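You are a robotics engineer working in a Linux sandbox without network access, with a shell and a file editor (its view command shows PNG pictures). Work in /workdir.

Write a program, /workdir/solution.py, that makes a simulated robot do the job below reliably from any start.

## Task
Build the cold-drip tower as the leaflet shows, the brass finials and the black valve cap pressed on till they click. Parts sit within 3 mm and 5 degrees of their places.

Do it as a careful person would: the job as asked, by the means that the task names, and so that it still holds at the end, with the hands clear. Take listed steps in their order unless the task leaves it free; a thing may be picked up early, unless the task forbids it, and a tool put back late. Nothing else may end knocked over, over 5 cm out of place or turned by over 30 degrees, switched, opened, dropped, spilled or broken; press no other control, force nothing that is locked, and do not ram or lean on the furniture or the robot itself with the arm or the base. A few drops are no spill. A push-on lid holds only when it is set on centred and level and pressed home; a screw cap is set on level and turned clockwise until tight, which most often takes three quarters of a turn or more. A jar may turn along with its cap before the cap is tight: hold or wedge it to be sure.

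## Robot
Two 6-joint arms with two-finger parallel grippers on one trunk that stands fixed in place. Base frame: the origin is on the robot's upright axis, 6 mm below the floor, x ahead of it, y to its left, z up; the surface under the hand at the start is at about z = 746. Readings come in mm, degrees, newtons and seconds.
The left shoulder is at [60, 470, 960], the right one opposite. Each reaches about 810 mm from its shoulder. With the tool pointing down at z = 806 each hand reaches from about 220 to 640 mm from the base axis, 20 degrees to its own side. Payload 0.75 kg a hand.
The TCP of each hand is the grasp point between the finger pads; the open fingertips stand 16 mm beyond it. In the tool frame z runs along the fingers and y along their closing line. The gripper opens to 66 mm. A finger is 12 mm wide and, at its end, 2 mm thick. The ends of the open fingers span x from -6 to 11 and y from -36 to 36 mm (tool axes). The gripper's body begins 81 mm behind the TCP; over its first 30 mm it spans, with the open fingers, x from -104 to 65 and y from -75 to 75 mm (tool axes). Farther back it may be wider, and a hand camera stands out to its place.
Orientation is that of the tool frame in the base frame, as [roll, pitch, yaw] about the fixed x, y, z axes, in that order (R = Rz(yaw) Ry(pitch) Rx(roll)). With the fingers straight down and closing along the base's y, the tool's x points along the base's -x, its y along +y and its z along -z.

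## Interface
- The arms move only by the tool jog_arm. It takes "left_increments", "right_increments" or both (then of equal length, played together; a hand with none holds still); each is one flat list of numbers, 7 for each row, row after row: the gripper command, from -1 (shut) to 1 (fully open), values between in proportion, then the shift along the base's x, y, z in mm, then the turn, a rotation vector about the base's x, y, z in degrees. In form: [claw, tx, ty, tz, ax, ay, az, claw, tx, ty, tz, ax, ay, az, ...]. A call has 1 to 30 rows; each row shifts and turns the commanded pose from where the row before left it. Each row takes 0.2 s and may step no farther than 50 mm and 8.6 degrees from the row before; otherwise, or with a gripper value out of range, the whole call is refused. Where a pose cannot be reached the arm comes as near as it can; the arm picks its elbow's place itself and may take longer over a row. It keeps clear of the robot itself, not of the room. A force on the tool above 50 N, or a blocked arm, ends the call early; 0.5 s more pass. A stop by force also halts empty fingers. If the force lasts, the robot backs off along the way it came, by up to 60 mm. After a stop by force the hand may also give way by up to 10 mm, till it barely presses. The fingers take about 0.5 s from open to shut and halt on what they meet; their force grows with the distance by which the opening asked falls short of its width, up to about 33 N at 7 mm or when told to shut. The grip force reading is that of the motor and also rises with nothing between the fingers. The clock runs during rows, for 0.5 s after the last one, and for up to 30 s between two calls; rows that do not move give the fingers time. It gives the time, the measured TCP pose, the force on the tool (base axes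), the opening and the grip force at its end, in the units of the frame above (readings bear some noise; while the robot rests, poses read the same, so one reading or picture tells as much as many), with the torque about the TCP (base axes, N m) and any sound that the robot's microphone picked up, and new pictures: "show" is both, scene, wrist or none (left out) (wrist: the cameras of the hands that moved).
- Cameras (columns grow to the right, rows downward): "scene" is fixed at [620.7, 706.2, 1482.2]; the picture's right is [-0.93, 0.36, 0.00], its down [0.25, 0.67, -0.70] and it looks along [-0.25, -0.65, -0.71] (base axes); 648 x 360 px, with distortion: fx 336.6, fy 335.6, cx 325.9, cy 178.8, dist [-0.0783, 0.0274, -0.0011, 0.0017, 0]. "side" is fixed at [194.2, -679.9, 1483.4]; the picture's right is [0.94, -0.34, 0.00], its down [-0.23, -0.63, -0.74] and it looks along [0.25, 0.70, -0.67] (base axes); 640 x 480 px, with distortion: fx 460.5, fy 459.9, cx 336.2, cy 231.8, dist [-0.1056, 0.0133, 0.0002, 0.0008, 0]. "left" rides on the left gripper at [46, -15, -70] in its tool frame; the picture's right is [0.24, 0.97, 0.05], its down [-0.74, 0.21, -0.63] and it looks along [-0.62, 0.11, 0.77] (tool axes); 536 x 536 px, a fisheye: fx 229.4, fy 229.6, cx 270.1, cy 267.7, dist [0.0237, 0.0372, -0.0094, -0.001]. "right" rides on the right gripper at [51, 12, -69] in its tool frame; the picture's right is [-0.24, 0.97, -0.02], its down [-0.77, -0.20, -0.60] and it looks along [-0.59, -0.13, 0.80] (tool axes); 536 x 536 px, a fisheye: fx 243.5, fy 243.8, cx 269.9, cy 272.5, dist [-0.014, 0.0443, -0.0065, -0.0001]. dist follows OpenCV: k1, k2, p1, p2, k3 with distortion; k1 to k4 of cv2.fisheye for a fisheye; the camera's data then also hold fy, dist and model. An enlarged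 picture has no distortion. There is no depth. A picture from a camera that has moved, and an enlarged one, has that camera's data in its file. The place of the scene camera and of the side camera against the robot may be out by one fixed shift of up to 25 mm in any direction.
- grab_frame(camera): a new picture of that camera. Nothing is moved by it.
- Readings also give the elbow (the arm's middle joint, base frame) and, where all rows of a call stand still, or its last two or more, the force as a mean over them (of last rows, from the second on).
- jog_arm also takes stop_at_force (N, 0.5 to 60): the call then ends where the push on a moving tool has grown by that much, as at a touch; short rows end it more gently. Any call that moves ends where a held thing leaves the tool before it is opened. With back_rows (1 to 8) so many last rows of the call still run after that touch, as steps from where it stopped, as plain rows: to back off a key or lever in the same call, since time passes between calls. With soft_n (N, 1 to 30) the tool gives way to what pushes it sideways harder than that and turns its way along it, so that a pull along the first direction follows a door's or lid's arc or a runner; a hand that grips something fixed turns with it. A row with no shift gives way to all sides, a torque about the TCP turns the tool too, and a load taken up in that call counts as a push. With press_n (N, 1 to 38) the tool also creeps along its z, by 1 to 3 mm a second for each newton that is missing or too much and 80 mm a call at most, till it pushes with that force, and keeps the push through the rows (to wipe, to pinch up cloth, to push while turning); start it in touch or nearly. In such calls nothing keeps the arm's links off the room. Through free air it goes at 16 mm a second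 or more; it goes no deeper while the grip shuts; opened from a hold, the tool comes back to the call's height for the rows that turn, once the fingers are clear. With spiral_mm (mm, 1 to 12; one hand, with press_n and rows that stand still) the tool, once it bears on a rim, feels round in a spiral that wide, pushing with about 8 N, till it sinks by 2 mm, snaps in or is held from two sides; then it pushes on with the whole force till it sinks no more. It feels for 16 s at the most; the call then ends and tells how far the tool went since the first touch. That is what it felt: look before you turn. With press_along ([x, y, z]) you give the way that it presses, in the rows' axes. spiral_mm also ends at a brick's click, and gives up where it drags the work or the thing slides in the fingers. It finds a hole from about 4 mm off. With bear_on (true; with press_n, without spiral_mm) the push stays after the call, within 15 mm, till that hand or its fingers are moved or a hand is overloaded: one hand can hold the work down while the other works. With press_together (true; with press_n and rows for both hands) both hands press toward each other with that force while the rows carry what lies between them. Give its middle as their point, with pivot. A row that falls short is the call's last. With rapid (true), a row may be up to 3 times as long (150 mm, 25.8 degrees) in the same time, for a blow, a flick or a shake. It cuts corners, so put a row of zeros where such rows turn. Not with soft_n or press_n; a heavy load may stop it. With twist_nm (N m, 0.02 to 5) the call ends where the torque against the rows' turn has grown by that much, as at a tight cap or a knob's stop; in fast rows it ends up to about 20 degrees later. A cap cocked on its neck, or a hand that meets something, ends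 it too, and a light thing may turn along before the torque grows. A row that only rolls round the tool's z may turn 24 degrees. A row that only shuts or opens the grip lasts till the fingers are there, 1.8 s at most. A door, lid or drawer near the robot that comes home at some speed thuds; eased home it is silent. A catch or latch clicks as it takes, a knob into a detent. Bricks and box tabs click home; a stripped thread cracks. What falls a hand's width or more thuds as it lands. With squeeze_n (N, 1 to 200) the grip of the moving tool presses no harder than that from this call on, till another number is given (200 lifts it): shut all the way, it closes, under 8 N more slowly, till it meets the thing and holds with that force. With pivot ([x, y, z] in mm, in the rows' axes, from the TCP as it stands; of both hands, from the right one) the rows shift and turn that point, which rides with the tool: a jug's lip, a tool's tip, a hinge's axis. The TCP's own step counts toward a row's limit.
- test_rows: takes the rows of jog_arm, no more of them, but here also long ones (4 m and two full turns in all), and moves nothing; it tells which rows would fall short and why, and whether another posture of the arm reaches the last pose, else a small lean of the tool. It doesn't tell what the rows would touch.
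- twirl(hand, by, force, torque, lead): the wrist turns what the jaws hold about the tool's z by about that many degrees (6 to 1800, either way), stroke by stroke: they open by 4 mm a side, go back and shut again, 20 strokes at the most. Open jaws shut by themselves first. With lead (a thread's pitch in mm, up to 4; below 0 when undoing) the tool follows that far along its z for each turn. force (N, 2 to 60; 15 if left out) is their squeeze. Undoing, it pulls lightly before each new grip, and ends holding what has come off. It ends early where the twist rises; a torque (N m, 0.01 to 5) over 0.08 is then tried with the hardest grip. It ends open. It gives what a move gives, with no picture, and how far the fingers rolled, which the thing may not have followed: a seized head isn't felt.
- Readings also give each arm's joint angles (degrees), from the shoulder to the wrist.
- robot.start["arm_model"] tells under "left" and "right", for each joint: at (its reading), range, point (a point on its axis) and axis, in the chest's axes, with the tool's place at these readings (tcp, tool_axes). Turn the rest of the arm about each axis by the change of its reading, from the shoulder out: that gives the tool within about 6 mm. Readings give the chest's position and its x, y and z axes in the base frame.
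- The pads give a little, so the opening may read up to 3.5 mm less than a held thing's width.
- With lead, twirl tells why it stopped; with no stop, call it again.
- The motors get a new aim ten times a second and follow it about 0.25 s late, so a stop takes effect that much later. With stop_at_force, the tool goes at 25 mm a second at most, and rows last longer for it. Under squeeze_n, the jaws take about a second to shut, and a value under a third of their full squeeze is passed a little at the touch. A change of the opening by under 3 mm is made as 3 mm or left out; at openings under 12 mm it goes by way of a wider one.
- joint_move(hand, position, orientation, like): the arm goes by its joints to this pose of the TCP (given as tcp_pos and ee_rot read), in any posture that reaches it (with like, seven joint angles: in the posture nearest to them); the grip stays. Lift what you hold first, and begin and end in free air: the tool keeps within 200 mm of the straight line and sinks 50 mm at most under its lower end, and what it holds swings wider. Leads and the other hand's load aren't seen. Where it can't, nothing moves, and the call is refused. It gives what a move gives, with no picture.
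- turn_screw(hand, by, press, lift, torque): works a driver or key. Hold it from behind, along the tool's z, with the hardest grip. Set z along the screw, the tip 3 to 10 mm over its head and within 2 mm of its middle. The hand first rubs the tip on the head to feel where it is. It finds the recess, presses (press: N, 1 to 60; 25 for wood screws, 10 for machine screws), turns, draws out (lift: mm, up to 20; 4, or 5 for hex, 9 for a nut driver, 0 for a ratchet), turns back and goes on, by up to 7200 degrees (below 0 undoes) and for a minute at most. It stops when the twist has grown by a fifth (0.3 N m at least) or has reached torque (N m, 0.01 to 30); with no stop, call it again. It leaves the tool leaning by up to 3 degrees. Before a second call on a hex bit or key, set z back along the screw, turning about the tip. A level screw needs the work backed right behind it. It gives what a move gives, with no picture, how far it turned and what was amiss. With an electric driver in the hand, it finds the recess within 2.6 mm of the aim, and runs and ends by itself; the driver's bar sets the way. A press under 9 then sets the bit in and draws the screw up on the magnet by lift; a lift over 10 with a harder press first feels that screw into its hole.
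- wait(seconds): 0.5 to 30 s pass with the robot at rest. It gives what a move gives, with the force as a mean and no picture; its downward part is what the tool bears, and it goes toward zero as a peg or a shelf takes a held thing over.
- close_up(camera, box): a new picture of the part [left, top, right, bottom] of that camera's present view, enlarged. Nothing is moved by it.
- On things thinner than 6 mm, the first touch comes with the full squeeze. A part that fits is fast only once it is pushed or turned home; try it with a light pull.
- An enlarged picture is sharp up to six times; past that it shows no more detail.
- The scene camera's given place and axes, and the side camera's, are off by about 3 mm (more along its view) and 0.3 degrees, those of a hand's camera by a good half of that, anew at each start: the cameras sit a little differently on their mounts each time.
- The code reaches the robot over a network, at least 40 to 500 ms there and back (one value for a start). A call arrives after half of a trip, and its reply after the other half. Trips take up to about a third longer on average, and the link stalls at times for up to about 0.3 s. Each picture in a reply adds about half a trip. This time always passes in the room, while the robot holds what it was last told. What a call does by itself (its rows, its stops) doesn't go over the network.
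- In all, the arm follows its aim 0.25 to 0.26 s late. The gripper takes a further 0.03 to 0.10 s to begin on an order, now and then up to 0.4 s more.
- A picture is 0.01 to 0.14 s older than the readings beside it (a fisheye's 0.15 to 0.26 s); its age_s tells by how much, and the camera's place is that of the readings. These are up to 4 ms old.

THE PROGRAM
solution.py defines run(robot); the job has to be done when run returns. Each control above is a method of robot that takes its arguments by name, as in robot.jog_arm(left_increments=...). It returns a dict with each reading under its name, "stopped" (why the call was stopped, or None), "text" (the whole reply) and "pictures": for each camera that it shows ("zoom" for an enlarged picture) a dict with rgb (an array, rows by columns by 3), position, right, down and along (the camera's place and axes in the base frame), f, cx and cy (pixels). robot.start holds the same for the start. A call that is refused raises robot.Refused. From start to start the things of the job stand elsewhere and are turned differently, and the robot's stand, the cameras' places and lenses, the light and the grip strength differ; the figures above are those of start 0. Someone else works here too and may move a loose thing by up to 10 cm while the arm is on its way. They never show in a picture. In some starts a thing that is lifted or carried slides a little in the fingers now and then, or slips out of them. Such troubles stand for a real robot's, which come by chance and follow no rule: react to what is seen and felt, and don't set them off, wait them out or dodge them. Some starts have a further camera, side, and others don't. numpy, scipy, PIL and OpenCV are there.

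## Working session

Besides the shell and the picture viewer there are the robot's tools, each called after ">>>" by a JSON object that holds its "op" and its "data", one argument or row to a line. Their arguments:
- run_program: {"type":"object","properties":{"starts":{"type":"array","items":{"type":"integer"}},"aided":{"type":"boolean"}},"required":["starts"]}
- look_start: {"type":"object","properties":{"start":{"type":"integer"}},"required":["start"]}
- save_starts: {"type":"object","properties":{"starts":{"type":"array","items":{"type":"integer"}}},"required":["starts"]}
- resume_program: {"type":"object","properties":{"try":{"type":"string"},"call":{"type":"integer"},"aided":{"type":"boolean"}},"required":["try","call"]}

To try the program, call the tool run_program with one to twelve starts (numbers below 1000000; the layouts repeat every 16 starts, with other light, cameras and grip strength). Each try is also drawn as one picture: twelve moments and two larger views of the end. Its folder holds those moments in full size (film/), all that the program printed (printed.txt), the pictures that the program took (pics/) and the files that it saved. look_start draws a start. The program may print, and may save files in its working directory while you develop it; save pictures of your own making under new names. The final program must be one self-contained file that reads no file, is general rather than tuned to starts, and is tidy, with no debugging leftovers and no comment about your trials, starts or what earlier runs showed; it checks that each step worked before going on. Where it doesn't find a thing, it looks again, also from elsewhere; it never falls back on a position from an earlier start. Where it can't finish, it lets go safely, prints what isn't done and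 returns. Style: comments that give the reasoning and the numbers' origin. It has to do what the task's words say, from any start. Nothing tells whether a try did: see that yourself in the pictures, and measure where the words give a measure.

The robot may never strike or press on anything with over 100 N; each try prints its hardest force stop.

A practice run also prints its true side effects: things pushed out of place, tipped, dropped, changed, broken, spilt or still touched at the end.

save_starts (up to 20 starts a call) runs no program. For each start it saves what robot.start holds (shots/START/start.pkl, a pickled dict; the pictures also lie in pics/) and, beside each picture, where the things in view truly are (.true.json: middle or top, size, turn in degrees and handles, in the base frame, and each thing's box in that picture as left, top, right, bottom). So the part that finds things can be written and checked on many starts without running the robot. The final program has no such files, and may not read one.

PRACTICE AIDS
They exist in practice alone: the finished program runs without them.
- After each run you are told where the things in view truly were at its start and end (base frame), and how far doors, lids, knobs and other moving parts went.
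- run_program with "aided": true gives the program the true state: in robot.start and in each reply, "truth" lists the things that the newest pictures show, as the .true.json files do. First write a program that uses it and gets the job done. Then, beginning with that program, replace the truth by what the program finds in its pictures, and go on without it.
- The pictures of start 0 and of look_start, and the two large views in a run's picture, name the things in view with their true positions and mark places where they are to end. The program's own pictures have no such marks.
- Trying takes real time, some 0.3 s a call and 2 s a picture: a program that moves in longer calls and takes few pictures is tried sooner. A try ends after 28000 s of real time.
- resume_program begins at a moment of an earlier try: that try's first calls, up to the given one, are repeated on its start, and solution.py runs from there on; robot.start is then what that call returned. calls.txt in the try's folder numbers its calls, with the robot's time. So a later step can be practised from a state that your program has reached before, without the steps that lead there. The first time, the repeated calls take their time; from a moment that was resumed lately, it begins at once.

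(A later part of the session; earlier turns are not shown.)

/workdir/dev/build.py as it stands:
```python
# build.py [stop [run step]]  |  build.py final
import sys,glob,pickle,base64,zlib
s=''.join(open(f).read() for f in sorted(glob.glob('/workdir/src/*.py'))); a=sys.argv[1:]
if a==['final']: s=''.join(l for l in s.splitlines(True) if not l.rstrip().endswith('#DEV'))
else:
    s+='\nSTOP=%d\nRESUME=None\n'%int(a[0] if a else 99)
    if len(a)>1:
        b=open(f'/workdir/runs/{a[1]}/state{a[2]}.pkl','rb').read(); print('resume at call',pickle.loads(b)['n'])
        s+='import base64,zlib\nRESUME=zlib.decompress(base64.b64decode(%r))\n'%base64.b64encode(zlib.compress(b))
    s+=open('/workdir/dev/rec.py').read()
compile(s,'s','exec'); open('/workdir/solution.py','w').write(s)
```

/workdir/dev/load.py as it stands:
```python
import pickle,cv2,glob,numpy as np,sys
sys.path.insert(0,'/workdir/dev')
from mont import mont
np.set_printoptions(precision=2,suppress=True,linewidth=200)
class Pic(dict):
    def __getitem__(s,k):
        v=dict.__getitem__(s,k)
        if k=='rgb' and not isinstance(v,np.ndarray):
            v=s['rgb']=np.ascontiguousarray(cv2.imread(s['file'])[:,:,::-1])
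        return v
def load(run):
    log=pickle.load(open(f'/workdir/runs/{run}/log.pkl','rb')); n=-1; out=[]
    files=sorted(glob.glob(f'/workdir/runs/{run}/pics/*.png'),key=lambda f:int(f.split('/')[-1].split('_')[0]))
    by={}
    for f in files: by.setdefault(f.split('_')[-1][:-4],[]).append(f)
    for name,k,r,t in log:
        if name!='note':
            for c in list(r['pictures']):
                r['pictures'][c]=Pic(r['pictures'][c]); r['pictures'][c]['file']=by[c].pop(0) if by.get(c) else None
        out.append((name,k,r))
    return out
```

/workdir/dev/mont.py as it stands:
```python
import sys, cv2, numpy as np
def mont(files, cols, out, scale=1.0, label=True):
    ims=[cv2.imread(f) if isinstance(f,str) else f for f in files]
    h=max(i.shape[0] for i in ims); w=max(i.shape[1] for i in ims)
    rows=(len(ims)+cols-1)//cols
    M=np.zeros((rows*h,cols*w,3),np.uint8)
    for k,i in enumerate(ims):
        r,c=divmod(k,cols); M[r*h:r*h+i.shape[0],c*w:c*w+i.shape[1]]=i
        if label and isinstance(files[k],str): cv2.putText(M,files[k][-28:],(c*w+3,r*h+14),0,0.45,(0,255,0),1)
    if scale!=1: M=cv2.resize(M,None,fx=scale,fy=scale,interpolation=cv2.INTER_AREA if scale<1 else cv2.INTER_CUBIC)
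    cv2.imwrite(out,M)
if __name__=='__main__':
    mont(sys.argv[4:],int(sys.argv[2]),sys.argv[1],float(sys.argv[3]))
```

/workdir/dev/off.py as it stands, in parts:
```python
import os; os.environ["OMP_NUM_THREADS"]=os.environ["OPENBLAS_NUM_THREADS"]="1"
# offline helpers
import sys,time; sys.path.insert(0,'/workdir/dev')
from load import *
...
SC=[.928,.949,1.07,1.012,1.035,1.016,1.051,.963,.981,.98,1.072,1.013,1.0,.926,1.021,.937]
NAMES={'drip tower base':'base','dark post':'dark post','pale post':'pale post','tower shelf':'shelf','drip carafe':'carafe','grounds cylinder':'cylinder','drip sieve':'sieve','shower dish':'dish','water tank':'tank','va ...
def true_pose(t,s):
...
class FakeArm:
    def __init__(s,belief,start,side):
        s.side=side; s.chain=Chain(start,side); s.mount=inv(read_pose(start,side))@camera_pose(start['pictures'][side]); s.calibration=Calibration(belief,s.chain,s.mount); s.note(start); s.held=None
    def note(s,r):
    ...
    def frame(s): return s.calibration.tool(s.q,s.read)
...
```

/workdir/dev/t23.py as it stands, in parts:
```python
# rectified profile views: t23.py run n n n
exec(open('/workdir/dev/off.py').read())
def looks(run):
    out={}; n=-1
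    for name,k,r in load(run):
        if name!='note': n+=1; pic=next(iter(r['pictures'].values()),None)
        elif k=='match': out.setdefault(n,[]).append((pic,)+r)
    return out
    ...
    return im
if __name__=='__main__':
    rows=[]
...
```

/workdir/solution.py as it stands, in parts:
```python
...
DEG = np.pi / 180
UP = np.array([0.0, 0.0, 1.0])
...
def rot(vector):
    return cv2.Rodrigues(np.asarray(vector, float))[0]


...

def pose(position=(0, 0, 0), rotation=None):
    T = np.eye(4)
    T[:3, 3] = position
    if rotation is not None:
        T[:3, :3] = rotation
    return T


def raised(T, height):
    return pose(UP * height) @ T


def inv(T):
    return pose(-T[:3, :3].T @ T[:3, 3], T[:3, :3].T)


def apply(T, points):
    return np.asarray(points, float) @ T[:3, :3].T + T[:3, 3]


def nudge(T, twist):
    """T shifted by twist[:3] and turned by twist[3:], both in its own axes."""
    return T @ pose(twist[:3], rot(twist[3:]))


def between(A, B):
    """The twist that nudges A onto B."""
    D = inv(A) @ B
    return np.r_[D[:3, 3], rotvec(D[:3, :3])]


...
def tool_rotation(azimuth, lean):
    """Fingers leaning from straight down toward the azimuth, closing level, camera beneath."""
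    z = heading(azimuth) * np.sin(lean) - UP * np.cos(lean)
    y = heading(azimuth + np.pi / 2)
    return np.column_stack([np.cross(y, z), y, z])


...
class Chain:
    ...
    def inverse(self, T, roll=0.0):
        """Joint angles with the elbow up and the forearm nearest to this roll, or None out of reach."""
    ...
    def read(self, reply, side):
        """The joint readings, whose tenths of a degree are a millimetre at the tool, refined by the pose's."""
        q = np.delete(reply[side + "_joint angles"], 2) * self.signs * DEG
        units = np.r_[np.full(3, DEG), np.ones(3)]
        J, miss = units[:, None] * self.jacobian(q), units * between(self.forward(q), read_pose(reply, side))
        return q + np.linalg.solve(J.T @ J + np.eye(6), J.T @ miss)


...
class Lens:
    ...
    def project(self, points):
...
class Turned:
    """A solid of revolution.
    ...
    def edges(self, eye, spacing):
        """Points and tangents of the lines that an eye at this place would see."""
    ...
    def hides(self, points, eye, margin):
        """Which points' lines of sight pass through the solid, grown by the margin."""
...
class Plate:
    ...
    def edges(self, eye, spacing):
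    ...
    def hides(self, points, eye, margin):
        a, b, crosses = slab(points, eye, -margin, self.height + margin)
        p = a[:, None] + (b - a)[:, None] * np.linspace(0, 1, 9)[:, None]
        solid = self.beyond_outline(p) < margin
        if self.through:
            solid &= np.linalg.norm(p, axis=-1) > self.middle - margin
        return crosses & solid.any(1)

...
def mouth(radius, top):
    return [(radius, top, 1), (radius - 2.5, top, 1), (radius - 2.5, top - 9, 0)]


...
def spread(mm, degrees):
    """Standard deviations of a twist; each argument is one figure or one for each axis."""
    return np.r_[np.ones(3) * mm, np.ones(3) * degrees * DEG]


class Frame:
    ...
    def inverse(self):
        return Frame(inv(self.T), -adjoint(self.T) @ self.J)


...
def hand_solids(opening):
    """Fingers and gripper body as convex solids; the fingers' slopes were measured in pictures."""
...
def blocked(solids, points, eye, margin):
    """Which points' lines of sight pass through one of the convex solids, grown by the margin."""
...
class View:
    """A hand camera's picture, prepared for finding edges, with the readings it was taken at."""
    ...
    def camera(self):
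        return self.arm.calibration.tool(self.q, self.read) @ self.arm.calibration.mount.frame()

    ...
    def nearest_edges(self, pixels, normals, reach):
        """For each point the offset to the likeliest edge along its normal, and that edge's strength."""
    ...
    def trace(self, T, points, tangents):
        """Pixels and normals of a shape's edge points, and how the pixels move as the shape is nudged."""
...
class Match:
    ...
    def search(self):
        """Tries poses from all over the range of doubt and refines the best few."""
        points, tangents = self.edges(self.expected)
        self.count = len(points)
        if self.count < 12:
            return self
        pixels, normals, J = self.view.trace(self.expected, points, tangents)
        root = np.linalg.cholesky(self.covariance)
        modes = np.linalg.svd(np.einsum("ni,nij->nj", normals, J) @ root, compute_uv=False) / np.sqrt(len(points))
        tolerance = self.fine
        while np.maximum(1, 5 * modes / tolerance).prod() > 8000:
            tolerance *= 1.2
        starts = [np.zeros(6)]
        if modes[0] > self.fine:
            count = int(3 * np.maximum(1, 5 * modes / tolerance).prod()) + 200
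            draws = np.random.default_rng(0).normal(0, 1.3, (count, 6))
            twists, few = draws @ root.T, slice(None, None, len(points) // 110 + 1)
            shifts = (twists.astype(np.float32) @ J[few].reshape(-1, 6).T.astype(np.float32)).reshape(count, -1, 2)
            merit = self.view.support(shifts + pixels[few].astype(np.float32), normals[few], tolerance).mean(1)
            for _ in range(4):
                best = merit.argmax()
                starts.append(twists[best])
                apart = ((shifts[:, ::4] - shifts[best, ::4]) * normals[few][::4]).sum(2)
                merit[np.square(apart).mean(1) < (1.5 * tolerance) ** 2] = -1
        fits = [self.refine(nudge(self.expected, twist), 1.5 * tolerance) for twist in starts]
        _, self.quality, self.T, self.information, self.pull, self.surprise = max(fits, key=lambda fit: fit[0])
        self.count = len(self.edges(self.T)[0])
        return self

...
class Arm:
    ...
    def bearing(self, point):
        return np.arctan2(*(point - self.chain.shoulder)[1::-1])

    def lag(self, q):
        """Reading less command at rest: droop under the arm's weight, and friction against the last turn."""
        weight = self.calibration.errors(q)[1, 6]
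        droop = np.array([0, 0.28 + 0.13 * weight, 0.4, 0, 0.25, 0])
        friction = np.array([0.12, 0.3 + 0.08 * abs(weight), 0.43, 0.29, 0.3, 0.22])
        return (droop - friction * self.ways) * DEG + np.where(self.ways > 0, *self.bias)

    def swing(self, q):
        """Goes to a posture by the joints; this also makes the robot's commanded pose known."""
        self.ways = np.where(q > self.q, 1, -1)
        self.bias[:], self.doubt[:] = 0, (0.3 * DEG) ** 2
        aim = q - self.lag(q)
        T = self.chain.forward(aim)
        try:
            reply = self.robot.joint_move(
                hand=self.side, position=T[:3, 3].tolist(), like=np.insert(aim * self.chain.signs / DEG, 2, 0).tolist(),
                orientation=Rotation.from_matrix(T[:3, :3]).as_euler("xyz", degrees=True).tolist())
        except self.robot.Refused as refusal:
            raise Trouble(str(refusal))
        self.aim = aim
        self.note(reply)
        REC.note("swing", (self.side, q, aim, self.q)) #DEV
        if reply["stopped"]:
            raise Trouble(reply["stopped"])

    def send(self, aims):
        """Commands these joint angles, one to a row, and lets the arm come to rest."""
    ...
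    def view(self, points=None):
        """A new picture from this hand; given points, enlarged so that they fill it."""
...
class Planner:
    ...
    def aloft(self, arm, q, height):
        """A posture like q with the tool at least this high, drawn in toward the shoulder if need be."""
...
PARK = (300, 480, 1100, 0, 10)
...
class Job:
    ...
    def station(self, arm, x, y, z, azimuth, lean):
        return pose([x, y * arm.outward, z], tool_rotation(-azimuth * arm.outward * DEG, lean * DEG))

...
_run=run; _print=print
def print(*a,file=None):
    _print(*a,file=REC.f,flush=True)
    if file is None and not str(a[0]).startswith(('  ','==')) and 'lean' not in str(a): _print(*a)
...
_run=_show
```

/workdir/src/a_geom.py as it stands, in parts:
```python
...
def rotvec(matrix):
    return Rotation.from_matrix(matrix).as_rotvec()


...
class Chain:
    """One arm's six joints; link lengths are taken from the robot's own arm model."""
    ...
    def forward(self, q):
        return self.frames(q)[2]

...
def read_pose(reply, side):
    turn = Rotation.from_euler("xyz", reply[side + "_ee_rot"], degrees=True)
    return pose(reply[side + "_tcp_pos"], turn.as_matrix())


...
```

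View /workdir/out/m.png

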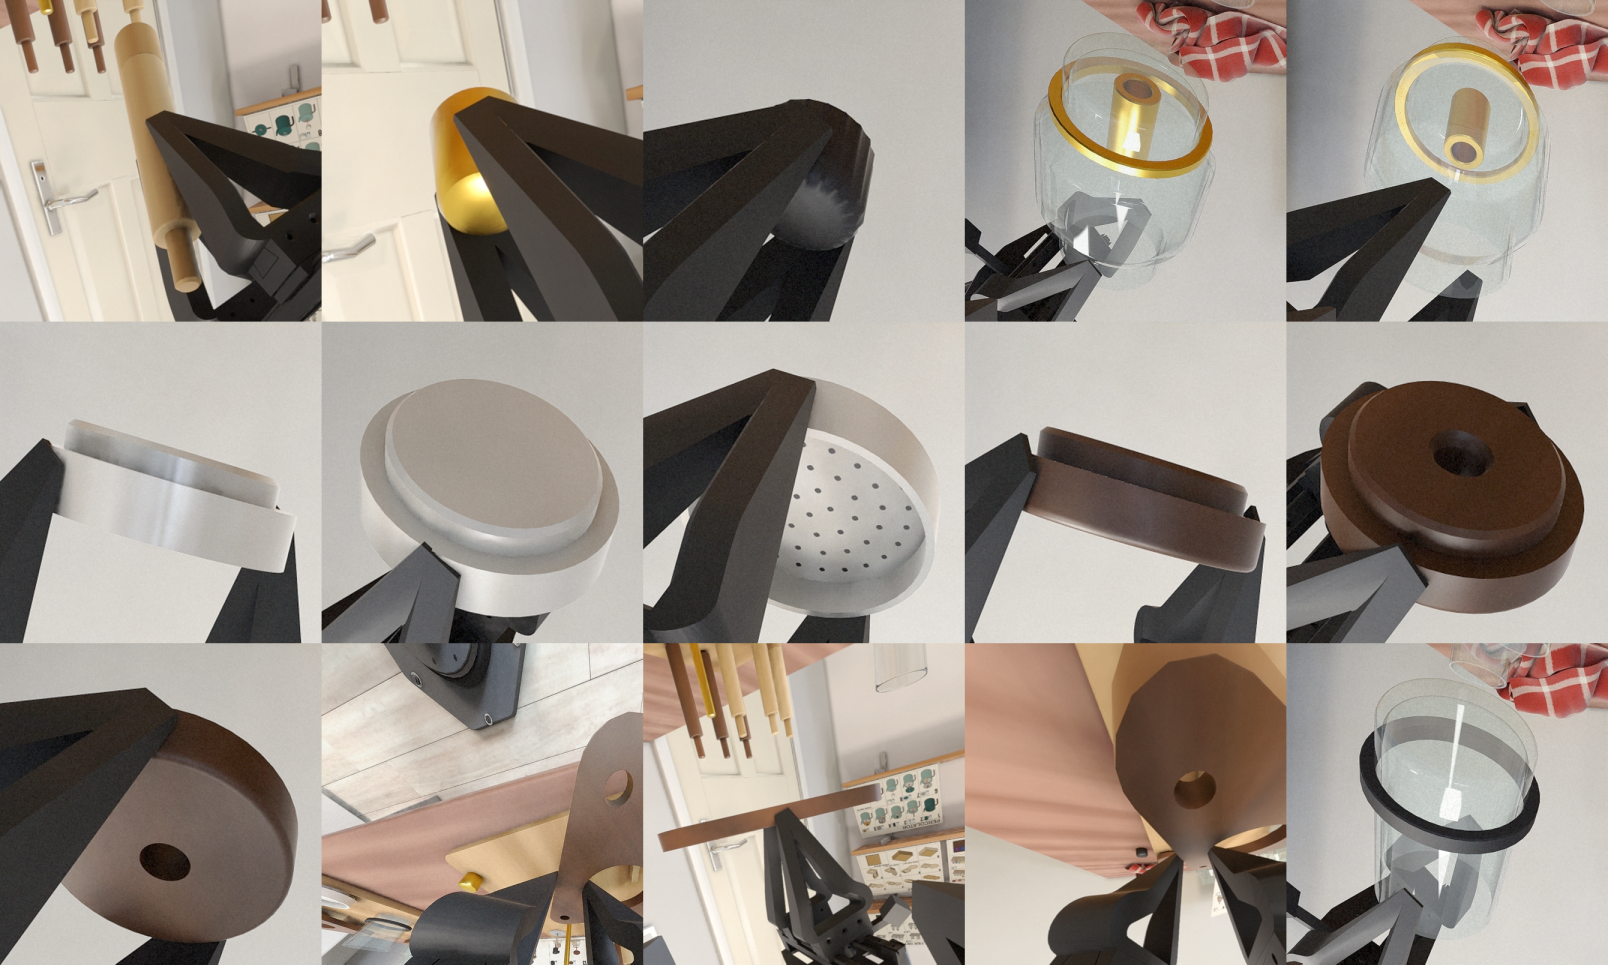

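```bash
cd /workdir; cat > dev/replay.py <<'EOF'
# replays a run's own solution.py against its log; saves every look's geometry to runs/X/looks.pkl
import os; os.environ["OMP_NUM_THREADS"]=os.environ["OPENBLAS_NUM_THREADS"]="1"
import sys; sys.path.insert(0,'/workdir/dev')
from load import *
run_=sys.argv[1]; L=[e for e in load(run_) if e[0]!='note']
exec(open(f'/workdir/runs/{run_}/solution.py').read())
class Rp:
    class Refused(Exception): pass
    start=L[0][2]; n=0; f=open('/dev/null','w'); out=[]
    def note(s,*a): pass
    def mark(s,*a): pass
    def resume(s,j): return j
    def look(s,job,view,shown,seen):
        for part,m,T0 in shown:
            H=np.eye(4) if part.holder is None else part.holder.frame().T
            s.out.append(dict(n=s.n,kind=part.kind,idx=job.kit.parts.index(part),held=isinstance(part.holder,Arm),C=view.camera().T,H=H,T=m.T,T0=T0,q=m.quality,scale=job.belief.scale,side=view.arm.side,hands=[(a.frame().T,a.opening) for a in job.arms]))
    def __getattr__(s,name):
        def g(**k):
            if s.n+1>=len(L): raise SystemExit
            e=L[s.n+1]
            if e[0]!=name or (name=='joint_move' and np.abs(np.subtract(k['position'],e[1]['position'])).max()>3): raise s.Refused('x')
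            s.n+=1; return e[2]
        return g
REC=Rp()
try: _run(REC)
except BaseException as e: _print(repr(e))
_print(REC.n,len(L),len(REC.out)); pickle.dump(REC.out,open(f'/workdir/runs/{run_}/looks.pkl','wb'))
EOF
(python3 dev/replay.py 013_start4 | tail -2; python3 dev/replay.py 012_start3 | tail -2) & (python3 dev/replay.py 013_start28 | tail -2;  python3 dev/replay.py 012_start10 | tail -2); wait
cat > dev/t24.py <<'EOF'
exec(open('/workdir/dev/off.py').read())
def top(sh,tp,r=9.5,c=1.5): return [(r,sh-.6,0),(r-.6,sh,0),(5,sh,0),(5,tp-c,0),(5-c*.9,tp,0),(0,tp,0)]
def kn(r,b,t,c,d): return [(0,b,0),(r-.5,b,0),(r,b+.5,0),(r,t-c,0),(r-.3*d,t-.35*c,0),(r-d,t,0),(0,t,0)]
F={
'dark post':([14.5,112.5,138,9.5,1.5],lambda a,sh,tp,r,c:Turned([[(0,0,0),(5-.9*c,0,0),(5,c,0),(5,a,0),(r-.6,a,0),(r,a+.6,0)]+top(sh,tp,r,c)],[(0,r,a+.6,sh-.6),(0,5,1.2,tp-1.2)])),
'pale post':([96,118.5,9.5,1.5],lambda sh,tp,r,c:Turned([[(0,0,0),(r-.6,0,0),(r,.6,0)]+top(sh,tp,r,c)],[(0,r,.6,sh-.6),(0,5,90,tp-1.2)])),
'stem':([114,5,1.5,1.5],lambda t,r,c,d:Turned([[(0,0,0),(r-.9*c,0,0),(r,c,0),(r,t-d,0),(r-.9*d,t,0),(0,t,0)]],[(0,r,1.5,t-1.5)])),
'finial':([10.5,22,2.5,3],lambda r,t,c,d:Turned([kn(r,0,t,c,d)],[(0,r,.5,t-c)],[(r,0,t)])),
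'cap':([12,18.5,3.5,6],lambda r,t,c,d:Turned([kn(r,0,t,c,d)],[(0,r,.5,t-c)],[(r,0,t)])),
'sieve':([23.5,2,43,57,6.5],lambda R,h,a,b,r:Turned([[(0,0,0),(R,0,0),(R,h,1),(2,h,0),(2,a,0)],kn(r,a,b,1.5,1.5)],[(0,R,0,h),(0,2,0,44),(0,r,a+.5,b-1)])),
'dish':([24,6,29,18,26.5],lambda p,h,R,t,i:Turned([[(0,0,0),(p-1.2,0,0),(p,1.3,0),(p,h,0),(R,h,0),(R,t,1),(i,t,1),(i,9,0)]],[(0,p,1,7),(0,R,h,8),(i,R,h,t)])),
'lid':([23.7,7,29,17,5.8],lambda p,h,R,t,i:Turned([[(0,0,0),(p-1.2,0,0),(p,1.3,0),(p,h,0),(R,h,0),(R,t-1,0),(R-1,t,0),(i,t,1),(i,0,0)]],[(i,p,1,8),(i,R,h,t-.7)])),
'carafe':([36.8,46,23.5,63,80],lambda R,a,r,b,t:Turned([],[],[(R,0,t)],glass=[[(0,0,0),(R-1.5,0,0),(R,1.5,0),(R,a,0),(r,b,0)]+mouth(r,t)])),
'cylinder':([27.5,32.5,14,19,70],lambda r,R,a,b,t:Turned([[(r,b,0),(r,a,0),(R,a,0),(R,b,0),(r,b,0),(r,a,0)]],[(r,R,a,b)],[(R,0,t)],glass=[[(0,0,0),(r-1,0,0),(r,1,0)]+mouth(r,t)])),
'tank':([27.5,33,11,15,9,30,38.5,23,56,27,70,85,5.6],lambda r,R,a,b,v,vt,W,c,d,n,e,t,i:Turned([[(r+.5,b,0),(r+.5,a,0),(R,a,0),(R,b,0),(r+.5,b,0),(r+.5,a,0)],[(0,3,0),(v,3,0),(v,vt,1),(i,vt,1),(i,20,0)]],[(r+.5,R,a,b),(i,v,3,vt)],[(W,0,t)],glass=[[(0,0,0),(r-1,0,0),(r,1,0),(r,a,0)],[(r+2,b,0),(W,c,0),(W,d,0),(n,e,0)]+mouth(n,t)])),
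}
class V0(View):
    def __init__(s,pic,o):
        s.o=o; a=type('A',(),dict(q=0,opening=0,mount=np.eye(4)))(); s.fast=True; View.__init__(s,pic,a); s.fast=False
    def shows(s,P):
        px=s.lens.project(P); ok=(px>4).all(1)&(px<s.lens.size-5).all(1)&(P[:,2]>5)
        if not s.fast:
            for T,op in s.o['hands']:
                X=inv(T)@s.o['C']; ok&=~blocked(hand_solids(op),apply(X,P),X[:3,3],1.5)
        return ok
def data(runs):
    D=[]
    for run in runs:
        L=[e for e in load(run) if e[0]!='note']
        for o in pickle.load(open(f'runs/{run}/looks.pkl','rb')): o['run']=run; o['pic']=next(iter(L[o['n']][2]['pictures'].values())); D.append(o)
    return D
if __name__=='__main__':
  D=data(['013_start4','013_start28'])
  for kind in sys.argv[1:] or F:
    th,f=F[kind]; th=np.array(th,float); th0=th.copy(); O=[o for o in D if o['kind']==kind and o['q']>.35]; V=[V0(o['pic'],o) for o in O]; nt=len(th)
    keys=sorted({(o['run'],o['held']) for o in O}); G={}
    for o in O:
        o['X']=inv(o['C'])@o['H']; o['X'][:3,3]/=o['scale']; G.setdefault((o['run'],o['held']),inv(o['X'])@o['T'])
    for it,reach in enumerate([2,2,1.5,1.2,1,.8,.6,.5,.4,.3,.3,.3]):
        N=nt+6*len(keys)+6*len(O); A=np.eye(N)*1e-6; b=np.zeros(N); A[:nt,:nt]+=np.eye(nt)/1.; b[:nt]+=(th0-th)/1.; qs=[]; ds=[]
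        for i,(o,v) in enumerate(zip(O,V)):
            T=o['T']; eye=inv(T)[:3,3]; sh=f(*th); P,t=sh.edges(eye,1.5); keep=~sh.hides(P,eye,-.4)&v.shows(apply(T,P)*o['scale'])
            px,nm,J=v.trace(T,P[keep],t[keep]); J=np.einsum('ni,nij->nj',nm,J); rp=max(1,reach*np.median(np.linalg.norm(J[:,:3],axis=1)))
            off,st=v.nearest_edges(px,nm,rp); h=st*np.exp(-.5*(off/rp)**2); w=h**2/(.35*rp)**2*min(1,60/len(h)); qs.append(h.mean())
            JJ=np.zeros((len(h),N)); sl=slice(nt+6*len(keys)+6*i,nt+6*len(keys)+6*i+6); JJ[:,sl]=J
            for k in range(nt):
                P2=f(*(th+1e-5*np.eye(nt)[k])).edges(eye,1.5)[0]
                if P2.shape==P.shape: JJ[:,k]=(J[:,:3]*(P2-P)[keep]).sum(1)/1e-5
            A+=JJ.T@(JJ*w[:,None]); b+=JJ.T@(w*off)
            g=keys.index((o['run'],o['held'])); e=between(o['X']@G[keys[g]],T); JJ=np.zeros((6,N)); JJ[:,sl]=np.eye(6); JJ[:,nt+6*g:nt+6*g+6]=-np.eye(6); w=1/spread(.4,.3)**2; w=w/(1+(e*e*w).sum()/16)
            A+=JJ.T@(JJ*w[:,None]); b-=JJ.T@(w*e); ds.append(np.linalg.norm(e[:3]))
        x=np.linalg.solve(A,b); th+=x[:nt]
        for g,k in enumerate(keys): G[k]=nudge(G[k],x[nt+6*g:][:6])
        for i,o in enumerate(O): o['T']=nudge(o['T'],x[nt+6*len(keys)+6*i:][:6])
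    print(kind,th,'sd',np.sqrt(np.diag(np.linalg.inv(A))[:nt]).max().round(2),'\n   q',(np.array(qs)*100).astype(int),'d',np.round(ds,1))
EOF
python3 dev/t24.py
```

```text
SystemExit()
320 321 60
shelf2 x
424 425 79
Trouble('stopped in row 8 (left hand): the held thing left the tool; the commanded pose is now the measured one')
202 203 72
SystemExit()
353 354 165
dark post [ 15.14 111.03 136.29   9.39   1.45] sd 0.23 
   q [67 53 72 66 78 76 75 78 79 74] d [0.1 0.1 0.4 2.  0.6 0.8 0.6 0.2 0.2 0. ]
pale post [ 94.84 116.68   9.47   1.18] sd 0.17 
   q [81 81 75 72 66 69 75 76 79 72 72 76 71 47] d [0.2 0.2 0.8 0.5 1.6 0.5 0.6 0.  0.  2.4 1.  1.  1.  0.8]
stem [110.96   4.82   0.4    1.61] sd 0.49 
   q [72 78 79 81 82 89 81 80 78 43 51 46 42 26] d [0.4 0.6 0.4 1.  3.6 0.8 0.8 0.2 0.2 1.5 1.1 1.  1.3 1.5]
finial [10.41 22.05  3.05  3.46] sd 0.12 
   q [77 73 65 89 77 85 91 76 79 72 90 86 76 85] d [0.2 0.2 0.3 0.6 0.7 0.9 0.9 0.2 0.2 1.  2.  2.3 2.1 1.2]
cap [12.16 18.12  4.02  4.68] sd 0.17 
   q [44 56 84 92 69 43 93] d [0.4 0.5 0.5 0.4 0.7 0.6 0.5]
sieve [23.45  1.22 41.61 56.35  6.36] sd 0.09 
   q [76 81 72 68 72 79 72 79 85 78 73 68 81 76] d [0.2 0.2 0.4 0.4 0.9 0.1 0.7 0.2 0.2 5.3 1.2 2.4 0.5 2.8]
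dish [23.83  5.99 28.92 18.06 26.83] sd 0.04 
   q [91 91 68 70 65 68 76 89 88 68 64 66 67 74] d [0.1 0.1 0.3 0.7 0.7 0.2 0.4 0.1 0.1 2.4 0.9 0.6 0.7 1.4]
lid [23.46  5.41 28.78 17.13  5.73] sd 0.06 
   q [61 60 55 62 74 88 60 86 81 66] d [0.  0.  0.5 1.6 1.  0.5 0.7 0.  0.  0. ]
carafe [36.13 43.43 23.07 60.79 77.63] sd 0.15 
   q [45 42 38 61 43 45 51] d [0.2 0.2 1.8 0.7 1.1 1.1 0.7]
cylinder [27.5  32.3  15.71 20.92 69.42] sd 0.08 
   q [53 55 56 61 64 65 59 55 55 69 63 69 72 57] d [0.1 0.1 0.3 0.1 0.3 0.6 0.3 0.2 0.2 2.3 0.5 0.8 0.3 1.1]
tank [27.37 32.16 11.21 14.85  8.89 28.51 37.79 22.94 55.4  27.1  68.21 84.25  5.56] sd 0.15 
   q [51 52 47 48 39 38 44 54 54 51 49 46] d [0.1 0.1 0.3 0.9 0.6 0.3 1.1 0.1 0.1 1.9 1.  0.9]
```

```bash
cd /workdir
cat > dev/x_slow.py <<'EOF'

def _slow(robot):
    J=Job(robot); rng=np.random.default_rng(1)
    for arm in J.arms:
        arm.swing(J.planner.aloft(arm, arm.q, 1080)); arm.swing(arm.chain.inverse(J.station(arm, *PARK)))
    a=J.arms[0]; tip=np.array([50,0,75.])
    for p,lean in (([400,0,930],28),([450,-50,1050],45)):
        T0=pose(p,tool_rotation(a.bearing(np.array(p)),lean*DEG)); a.swing(a.chain.inverse(raised(T0,14)))
        for n in (4,10,26):
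            E=[];E2=[]
            for i in range(7):
                T=pose(rng.normal(0,1.5,3))@T0; q=a.chain.inverse(T); q0=a.chain.inverse(raised(T,12))+np.array([.35,0,0,1,0,1])*DEG
                a.ways=np.sign(q0-q); A=q0-a.lag(q0); a.ways=-a.ways; B=q0-a.lag(q0); C=q-a.lag(q)
                a.send(list(np.linspace(a.aim,A,5)[1:])+list(np.linspace(A,B,4)))
                a.send(list(np.linspace(B,C,n+1)[1:])); E.append(np.r_[(a.q-q)/DEG,rot(-UP*q[0])@(apply(a.read,tip)-apply(T,tip))])
                T=raised(T,-3); q=a.chain.inverse(T); a.send(list(np.linspace(C,q-a.lag(q),n//4+2)[1:])); E2.append(rot(-UP*q[0])@(apply(a.read,tip)-apply(T,tip))-E[-1][6:])
            E=np.array(E); E2=np.array(E2)
            with np.printoptions(precision=2): print(n,'mean',E.mean(0),'sd',E.std(0),'next',E2.mean(0),E2.std(0))
_run=_slow
EOF
python3 dev/build.py; cat dev/x_slow.py >> solution.py;  python3 dev/t23.py 013_start4 171 162 165 344
```

```text
(no output)
```

>>> {"op": "run_program", "data": {
  "starts": [4,3],
  "aided": true
}}

```text
start 4: the program ran to its end; ended at 367 s after 132 calls; force stops 0; side effects: none; picture: runs/014_start4/film.png
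truly, at the start (base frame, mm): drip tower base middle [591.0, -47.0, 755.0], turned -106.0 degrees; dark post middle [681.0, 353.0, 817.0], turned 53.0 degrees; pale post middle [600.0, 359.0, 819.0], turned -22.0 degrees; dark post middle [678.0, 296.0, 817.0], turned -66.0 degrees; pale post middle [592.0, 310.0, 819.0], turned -46.0 degrees; dark post middle [675.0, 239.0, 817.0], turned 58.0 degrees; pale post middle [606.0, 255.0, 819.0], turned 66.0 degrees; tower shelf middle [457.0, 292.0, 776.0], turned -154.0 degrees; tower shelf middle [399.0, -352.0, 776.0], turned 22.0 degrees; drip carafe middle [589.0, -205.0, 799.0], turned 143.0 degrees; grounds cylinder middle [469.0, -210.0, 795.0], turned 94.0 degrees; drip sieve middle [671.0, 132.0, 788.0], turned -81.0 degrees; shower dish middle [373.0, -173.0, 768.0], turned -165.0 degrees; water tank middle [591.0, -313.0, 803.0], turned 45.0 degrees; valve stem middle [600.0, 197.0, 805.0], turned -133.0 degrees; tank lid middle [598.0, -413.0, 767.0], turned 115.0 degrees
truly, at the end (base frame, mm): drip tower base middle [591.0, -47.0, 755.0], turned -106.0 degrees; dark post middle [681.0, 353.0, 817.0], turned 53.0 degrees; pale post middle [600.0, 359.0, 819.0], turned -22.0 degrees; dark post middle [678.0, 296.0, 817.0], turned -66.0 degrees; pale post middle [592.0, 310.0, 819.0], turned -46.0 degrees; dark post middle [675.0, 239.0, 817.0], turned 58.0 degrees; pale post middle [606.0, 255.0, 819.0], turned 66.0 degrees; tower shelf middle [457.0, 292.0, 776.0], turned -154.0 degrees; tower shelf middle [399.0, -352.0, 776.0], turned 22.0 degrees; drip carafe middle [589.0, -205.0, 799.0], turned 143.0 degrees; grounds cylinder middle [469.0, -210.0, 795.0], turned 94.0 degrees; drip sieve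 middle [671.0, 132.0, 788.0], turned -81.0 degrees; shower dish middle [373.0, -173.0, 768.0], turned -165.0 degrees; water tank middle [591.0, -313.0, 803.0], turned 45.0 degrees; valve stem middle [600.0, 197.0, 805.0], turned -133.0 degrees; tank lid middle [598.0, -413.0, 767.0], turned 115.0 degrees
4 mean [-0.05 -0.    0.25  0.05 -0.45 -0.23  0.61 -0.49 -0.93] sd [0.04 0.14 0.19 0.15 0.14 0.21 0.82 0.57 1.03] next [-0.06 -0.25  0.13] [0.53 0.22 1.05]
10 mean [-0.16  0.22 -0.01 -0.12 -0.24 -0.35  0.77 -2.44 -1.76] sd [0.06 0.15 0.18 0.19 0.17 0.17 0.36 1.05 0.65] next [ 0.56 -0.14  1.48] [0.3  0.19 0.55]
26 mean [-0.11 -0.14  1.08 -0.02 -0.63 -0.39 -3.42 -1.53 -4.63] sd [0.09 0.21 0.73 0.29 0.41 0.22 2.49 0.85 2.28] next [-0.1  -0.7   0.59] [1.04 0.95 1.33]
4 mean [ 0.03 -0.04 -0.13 -0.08  0.05 -0.04  0.32  0.    1.39] sd [0.06 0.09 0.19 0.14 0.18 0.28 0.4  0.32 0.84] next [ 0.1  -0.23  0.43] [0.57 0.33 1.45]
10 mean [ 0.03 -0.31  0.33 -0.09 -0.01 -0.12 -1.22 -0.12  0.98] sd [0.08 0.1  0.31 0.22 0.35 0.23 0.74 0.35 0.94] next [-0.26 -0.17  0.43] [0.6  0.11 1.09]
26 mean [-0.5  -0.19  0.71  0.9  -0.66 -0.96 -0.09 -3.02 -1.59] sd [0.23 0.14 0.28 0.44 0.43 0.38 1.06 1.22 1.69] next [ 0.06 -0.25  0.88] [0.82 0.39 2.14]
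real 261 s, in calls 260 s, cpu 1, calls 132

start 3: the program ran to its end; ended at 369 s after 132 calls; force stops 0; side effects: none; picture: runs/014_start3/film.png
truly, at the start (base frame, mm): drip tower base middle [365.0, -56.0, 752.0], turned -100.0 degrees; dark post middle [621.0, 298.0, 813.0], turned 172.0 degrees; pale post middle [562.0, 332.0, 816.0], turned -86.0 degrees; dark post middle [608.0, 244.0, 813.0], turned -153.0 degrees; pale post middle [537.0, 279.0, 816.0], turned 42.0 degrees; dark post middle [595.0, 190.0, 813.0], turned 137.0 degrees; pale post middle [526.0, 224.0, 816.0], turned 73.0 degrees; tower shelf middle [439.0, 265.0, 774.0], turned -152.0 degrees; tower shelf middle [253.0, -342.0, 774.0], turned -99.0 degrees; drip carafe middle [423.0, -349.0, 796.0], turned 52.0 degrees; grounds cylinder middle [328.0, -205.0, 792.0], turned 45.0 degrees; drip sieve middle [531.0, 101.0, 785.0], turned 128.0 degrees; shower dish middle [255.0, -203.0, 766.0], turned 176.0 degrees; water tank middle [462.0, -239.0, 799.0], turned 80.0 degrees; valve stem middle [515.0, 163.0, 802.0], turned -41.0 degrees; tank lid middle [437.0, -443.0, 765.0], turned 85.0 degrees
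truly, at the end (base frame, mm): drip tower base middle [365.0, -56.0, 752.0], turned -100.0 degrees; dark post middle [621.0, 298.0, 813.0], turned 172.0 degrees; pale post middle [562.0, 332.0, 816.0], turned -86.0 degrees; dark post middle [608.0, 244.0, 813.0], turned -153.0 degrees; pale post middle [537.0, 279.0, 816.0], turned 42.0 degrees; dark post middle [595.0, 190.0, 813.0], turned 137.0 degrees; pale post middle [526.0, 224.0, 816.0], turned 73.0 degrees; tower shelf middle [439.0, 265.0, 774.0], turned -152.0 degrees; tower shelf middle [253.0, -342.0, 774.0], turned -99.0 degrees; drip carafe middle [423.0, -349.0, 796.0], turned 52.0 degrees; grounds cylinder middle [328.0, -205.0, 792.0], turned 45.0 degrees; drip sieve middle [531.0, 101.0, 785.0], turned 128.0 degrees; shower dish middle [255.0, -203.0, 766.0], turned 176.0 degrees; water tank middle [462.0, -239.0, 799.0], turned 80.0 degrees; valve stem middle [515.0, 163.0, 802.0], turned -41.0 degrees; tank lid middle [437.0, -443.0, 765.0], turned 85.0 degrees
4 mean [ 0.01  0.06  0.08 -0.12 -0.24 -0.15  0.52 -0.58 -0.76] sd [0.04 0.11 0.19 0.13 0.16 0.19 0.59 0.39 0.61] next [-0.4  -0.1  -0.22] [0.64 0.19 0.75]
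10 mean [-0.12  0.08 -0.   -0.12 -0.22 -0.37  0.93 -1.99 -0.49] sd [0.1  0.07 0.14 0.15 0.14 0.26 0.52 0.79 0.76] next [ 0.12 -0.19  0.32] [0.42 0.16 0.85]
26 mean [ 0.04 -0.14  0.93 -0.51 -0.48  0.17 -3.19 -1.51 -3.9 ] sd [0.12 0.25 0.6  0.07 0.3  0.29 1.96 1.16 1.21] next [-0.31 -0.72 -0.26] [0.57 0.49 1.14]
4 mean [ 0.03 -0.04 -0.17  0.02  0.17 -0.15  0.01  0.32  1.34] sd [0.09 0.07 0.19 0.25 0.2  0.27 0.46 0.43 1.32] next [-0.05 -0.37 -0.01] [0.62 0.25 1.22]
10 mean [ 0.01 -0.3   0.29 -0.01  0.04 -0.08 -1.23 -0.05  1.15] sd [0.08 0.13 0.4  0.36 0.28 0.36 0.83 0.34 1.87] next [-0.19 -0.32  0.09] [0.52 0.16 1.42]
26 mean [-0.41 -0.26  0.66  0.69 -0.58 -0.76 -0.26 -2.72 -0.63] sd [0.23 0.18 0.31 0.44 0.56 0.44 1.33 1.4  2.91] next [-0.15 -0.36  0.55] [0.56 0.34 1.64]
real 283 s, in calls 282 s, cpu 1, calls 132
```

View /workdir/out/m.png

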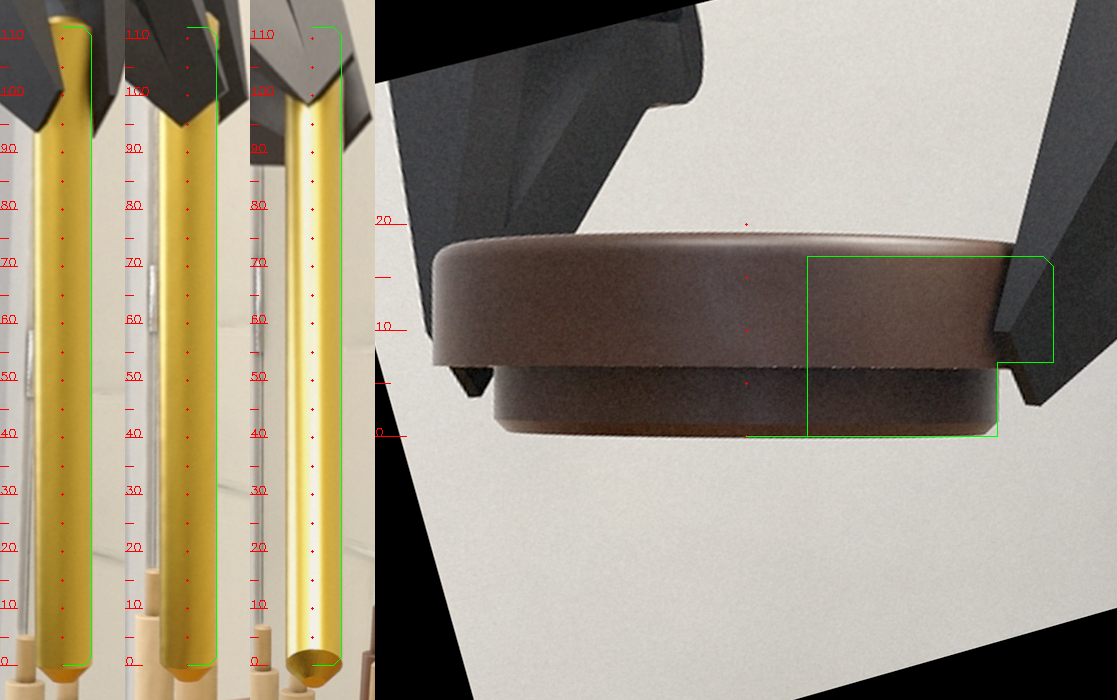

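```bash
cd /workdir && cat > dev/t25.py <<'EOF'
exec(open('/workdir/dev/off.py').read())
L=load('014_start4'); ch=Chain(L[0][2],'left')
E=lambda R:Rotation.from_matrix(R).as_euler('xyz',degrees=True); M=lambda e:Rotation.from_euler('xyz',e,degrees=True).as_matrix()
def sim(rp,rr,pp,pr,cp=9,cr=9,tiny=0):
    out=[]; cmd=None; i=0
    for n,k,r in L:
        if n=='joint_move' and k['hand']=='left': cmd=pose(np.round(k['position'],min(pp,cp)),M(np.round(k['orientation'],min(pr,cr))))
        if n=='jog_arm':
            for row in np.reshape(k['left_increments'],(-1,7)):
                cmd=pose(np.round(cmd[:3,3]+row[1:4].round(rp),pp),M(E(rot(row[4:].round(rr)*DEG*(np.linalg.norm(row[4:])>tiny))@cmd[:3,:3]).round(pr)))
            cmd=pose(cmd[:3,3].round(cp),M(E(cmd[:3,:3]).round(cr)))
            out.append((ch.read(r,'left')-ch.inverse(cmd))/DEG)
    return np.array(out).reshape(6,7,3,6)
for a in [(9,9,9,9),(1,1,9,9),(2,2,9,9),(9,9,1,1),(9,9,2,2),(9,9,1,2),(9,9,2,1),(1,1,1,1),(9,9,9,9,1,1),(9,9,9,9,9,9,.1)]:
    o=sim(*a); print(a,o[:3,:,1].reshape(-1,6).std(0),o[3:,:,1].reshape(-1,6).std(0))
o=sim(9,9,1,1)
for b in o: print(b[:,1].mean(0),b[:,1].std(0),b[:,2].mean(0),b[:,2].std(0))
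EOF
python3 dev/t25.py
```

```text
(9, 9, 9, 9) [0.08 0.23 0.64 0.23 0.31 0.21] [0.29 0.16 0.43 0.55 0.47 0.51]
(1, 1, 9, 9) [1.23 0.75 2.01 6.02 2.72 3.26] [0.49 1.89 4.42 2.02 5.33 3.03]
(2, 2, 9, 9) [0.09 0.28 0.84 0.2  0.59 0.22] [0.22 0.21 0.51 0.28 0.47 0.37]
(9, 9, 1, 1) [0.66 0.24 0.51 2.69 0.7  0.57] [0.62 0.49 1.31 3.02 1.65 3.06]
(9, 9, 2, 2) [0.13 0.22 0.67 0.34 0.36 0.33] [0.35 0.16 0.52 0.82 0.59 0.82]
(9, 9, 1, 2) [0.07 0.15 0.24 0.33 0.32 0.27] [0.17 0.16 0.33 0.64 0.35 0.58]
(9, 9, 2, 1) [0.65 0.28 0.76 2.62 0.75 0.6 ] [0.73 0.47 1.01 3.09 1.38 3.14]
(1, 1, 1, 1) [1.04 0.55 1.45 4.86 1.9  2.67] [ 0.83  4.95 10.82  3.33 10.95  2.04]
(9, 9, 9, 9, 1, 1) [0.11 0.21 0.59 0.35 0.3  0.39] [0.33 0.18 0.53 0.69 0.53 0.7 ]
(9, 9, 9, 9, 9, 9, 0.1) [0.83 0.24 0.58 3.37 0.31 0.23] [0.6  0.15 0.39 3.47 0.46 0.38]
[ 0.3   0.14  0.7  -0.54 -0.55  0.66] [0.13 0.2  0.28 0.44 0.38 0.39] [ 0.29  0.15  0.65 -0.57 -0.49  0.64] [0.13 0.13 0.29 0.48 0.44 0.41]
[ 0.18 -0.09  1.47 -0.21 -1.6   0.83] [0.17 0.1  0.25 0.62 0.31 0.36] [ 0.17 -0.18  1.37 -0.21 -1.57  0.81] [0.16 0.07 0.2  0.62 0.28 0.35]
[-1.04 -0.04  1.12  4.87 -1.2   0.01] [0.4  0.3  0.59 1.66 0.83 0.55] [-1.06  0.    0.95  4.79 -0.98 -0.04] [0.4  0.27 0.63 1.83 0.84 0.58]
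[-0.07  2.71 -1.4   1.14  2.16 -0.69] [0.08 0.28 0.64 0.38 0.8  0.31] [-0.07  2.74 -1.51  1.14  2.24 -0.77] [0.07 0.29 0.67 0.4  0.72 0.29]
[-0.99  3.47 -3.3   5.69  4.56 -5.39] [0.49 0.26 0.65 2.32 0.72 2.41] [-1.    3.4  -3.26  5.75  4.58 -5.51] [0.49 0.26 0.71 2.34 0.72 2.45]
[-1.35  3.75 -4.25  7.37  5.81 -6.82] [0.23 0.1  0.32 1.02 0.38 1.27] [-1.36  3.75 -4.37  7.44  5.92 -6.94] [0.21 0.1  0.26 1.03 0.35 1.26]
```

```bash
cd /workdir && python3 - <<'EOF'
exec(open('/workdir/dev/t25.py').read().split("for a in [")[0])
res=[]
P=[(9,9,9),(1,9,9),(2,9,9),(9,1,9),(9,2,9),(9,9,1),(9,9,2),(9,9,0)]
for p in P:
  for r in P[:-1]+[(3,9,9)]:
    a=(p[0],r[0],p[1],r[1],p[2],r[2]); o=sim(*a); res.append((np.sqrt(np.mean([o[:3,:,1].reshape(-1,6).var(0),o[3:,:,1].reshape(-1,6).var(0)])),a))
for r in sorted(res)[:5]: print(r)
cmd=None;i=0
for n,k,r in L:
    if n=='joint_move' and k['hand']=='left': cmd=pose(k['position'],M(k['orientation']))
    if n=='jog_arm':
        rows=np.reshape(k['left_increments'],(-1,7))
        for row in rows: cmd=pose(cmd[:3,3]+row[1:4],rot(row[4:]*DEG)@cmd[:3,:3])
        T=read_pose(r,'left')
        if i%3==1 and i<63 and (i>40 or i%2): print(len(rows),(T-cmd)[:3,3],rotvec(T[:3,:3]@cmd[:3,:3].T)/DEG,rows[3,1:]*10)
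        i+=1
EOF
```

```text
(np.float64(0.1861657786973923), (9, 2, 1, 9, 9, 9))
(np.float64(0.18617090867437944), (1, 2, 9, 9, 9, 9))
(np.float64(0.2563842100796045), (1, 9, 9, 9, 9, 2))
(np.float64(0.2563953500759232), (9, 9, 1, 9, 9, 2))
(np.float64(0.25933269480410814), (1, 9, 9, 9, 9, 9))
6 [-0.37  2.49 -7.71] [ 0.91  0.41 -0.14] [-12.24  -8.68 -29.88  -2.11   2.92   2.02]
6 [ 0.86  2.15 -5.06] [ 0.9   0.07 -0.09] [-12.25  -8.64 -29.89  -2.11   2.92   2.02]
6 [ 1.16  1.17 -5.1 ] [0.51 0.11 0.17] [-12.27  -8.62 -29.9   -2.1    2.93   2.03]
6 [ 1.14  2.01 -4.73] [ 0.69  0.02 -0.04] [-12.28  -8.62 -29.9   -2.1    2.93   2.02]
12 [ 0.25  1.26 -5.26] [ 0.67  0.22 -0.03] [ -4.89  -3.63 -12.03  -0.85   1.18   0.78]
12 [-0.33  0.5  -6.31] [ 0.78  0.42 -0.08] [ -4.87  -3.72 -12.01  -0.86   1.17   0.77]
12 [-0.95  0.5  -6.2 ] [0.62 0.3  0.22] [ -4.89  -3.67 -12.02  -0.85   1.17   0.77]
28 [-1.33  1.35 -6.9 ] [0.75 0.29 0.07] [-1.87 -1.45 -4.63 -0.33  0.45  0.29]
28 [-1.79  2.17 -6.77] [0.99 0.8  0.12] [-1.86 -1.45 -4.63 -0.33  0.45  0.29]
28 [-1.24  3.18 -7.3 ] [0.93 0.21 0.26] [-1.85 -1.45 -4.63 -0.33  0.45  0.29]
28 [-1.32  4.23 -7.25] [1.07 0.19 0.01] [-1.85 -1.44 -4.63 -0.33  0.45  0.29]
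28 [ -2.05   5.33 -10.63] [1.21 0.51 0.11] [-1.87 -1.46 -4.63 -0.33  0.45  0.29]
28 [ -3.3    6.2  -11.88] [1.11 0.99 0.08] [-1.87 -1.45 -4.63 -0.33  0.45  0.29]
28 [ -4.04   7.42 -12.35] [1.18 0.71 0.02] [-1.85 -1.45 -4.63 -0.33  0.45  0.29]
```

```bash
cd /workdir; python3 - <<'EOF'
exec(open('/workdir/dev/t25.py').read().split("for a in [")[0])
for run in ('014_start4','014_start3'):
  L=load(run); o=sim(1,2,9,9); Q=np.array([ch.read(r,'left') for n,k,r in L if n=='jog_arm']).reshape(6,7,3,6)
  for b,q in zip(o,Q[:,0,1]):
    f=lambda e:rot(-UP*q[0])@(apply(ch.forward(q+e*DEG),[50,0,75.])-apply(ch.forward(q),[50,0,75.]))
    print(b[:,1].mean(0),b[:,1].std(0),np.std([f(e) for e in b[:,1]],0),np.std([f(e) for e in b[:,2]-b[:,1]],0))
EOF
```

```text
[ 0.09  0.33  0.24  0.29  0.11 -0.  ] [0.04 0.14 0.19 0.14 0.14 0.21] [0.78 0.6  1.03] [0.54 0.24 1.05]
[0.09 0.45 0.2  0.14 0.18 0.03] [0.04 0.11 0.14 0.16 0.15 0.15] [0.46 0.59 0.61] [0.29 0.2  0.55]
[ 0.06  0.39  0.21  0.4   0.18 -0.18] [0.03 0.08 0.19 0.21 0.23 0.12] [0.49 0.72 0.96] [1.05 0.95 1.33]
[ 0.13  2.17 -0.06  0.22  0.51  0.17] [0.05 0.08 0.17 0.14 0.18 0.27] [0.33 0.25 0.77] [0.57 0.35 1.45]
[0.13 2.11 0.17 0.21 0.29 0.07] [0.07 0.12 0.31 0.2  0.31 0.22] [0.4  0.3  0.92] [0.58 0.11 1.08]
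[0.07 2.04 0.16 0.28 0.3  0.03] [0.08 0.1  0.26 0.17 0.23 0.23] [0.32 0.48 1.3 ] [0.82 0.39 2.13]
[0.15 0.39 0.07 0.11 0.32 0.09] [0.05 0.11 0.19 0.13 0.16 0.19] [0.61 0.4  0.59] [0.69 0.2  0.75]
[0.14 0.32 0.2  0.13 0.21 0.03] [0.09 0.05 0.13 0.17 0.14 0.26] [0.48 0.72 0.69] [0.43 0.16 0.84]
[ 0.21  0.39  0.06 -0.09  0.34  0.39] [0.05 0.07 0.13 0.09 0.1  0.21] [0.58 0.6  0.63] [0.58 0.5  1.15]
[ 0.13  2.18 -0.1   0.32  0.63  0.07] [0.1  0.09 0.22 0.25 0.22 0.27] [0.46 0.44 1.33] [0.62 0.26 1.23]
[0.11 2.12 0.13 0.28 0.34 0.11] [0.08 0.09 0.37 0.37 0.26 0.37] [0.53 0.31 1.86] [0.57 0.18 1.43]
[0.15 1.96 0.14 0.07 0.37 0.24] [0.05 0.07 0.23 0.09 0.25 0.19] [0.58 0.66 1.91] [0.56 0.35 1.65]
```

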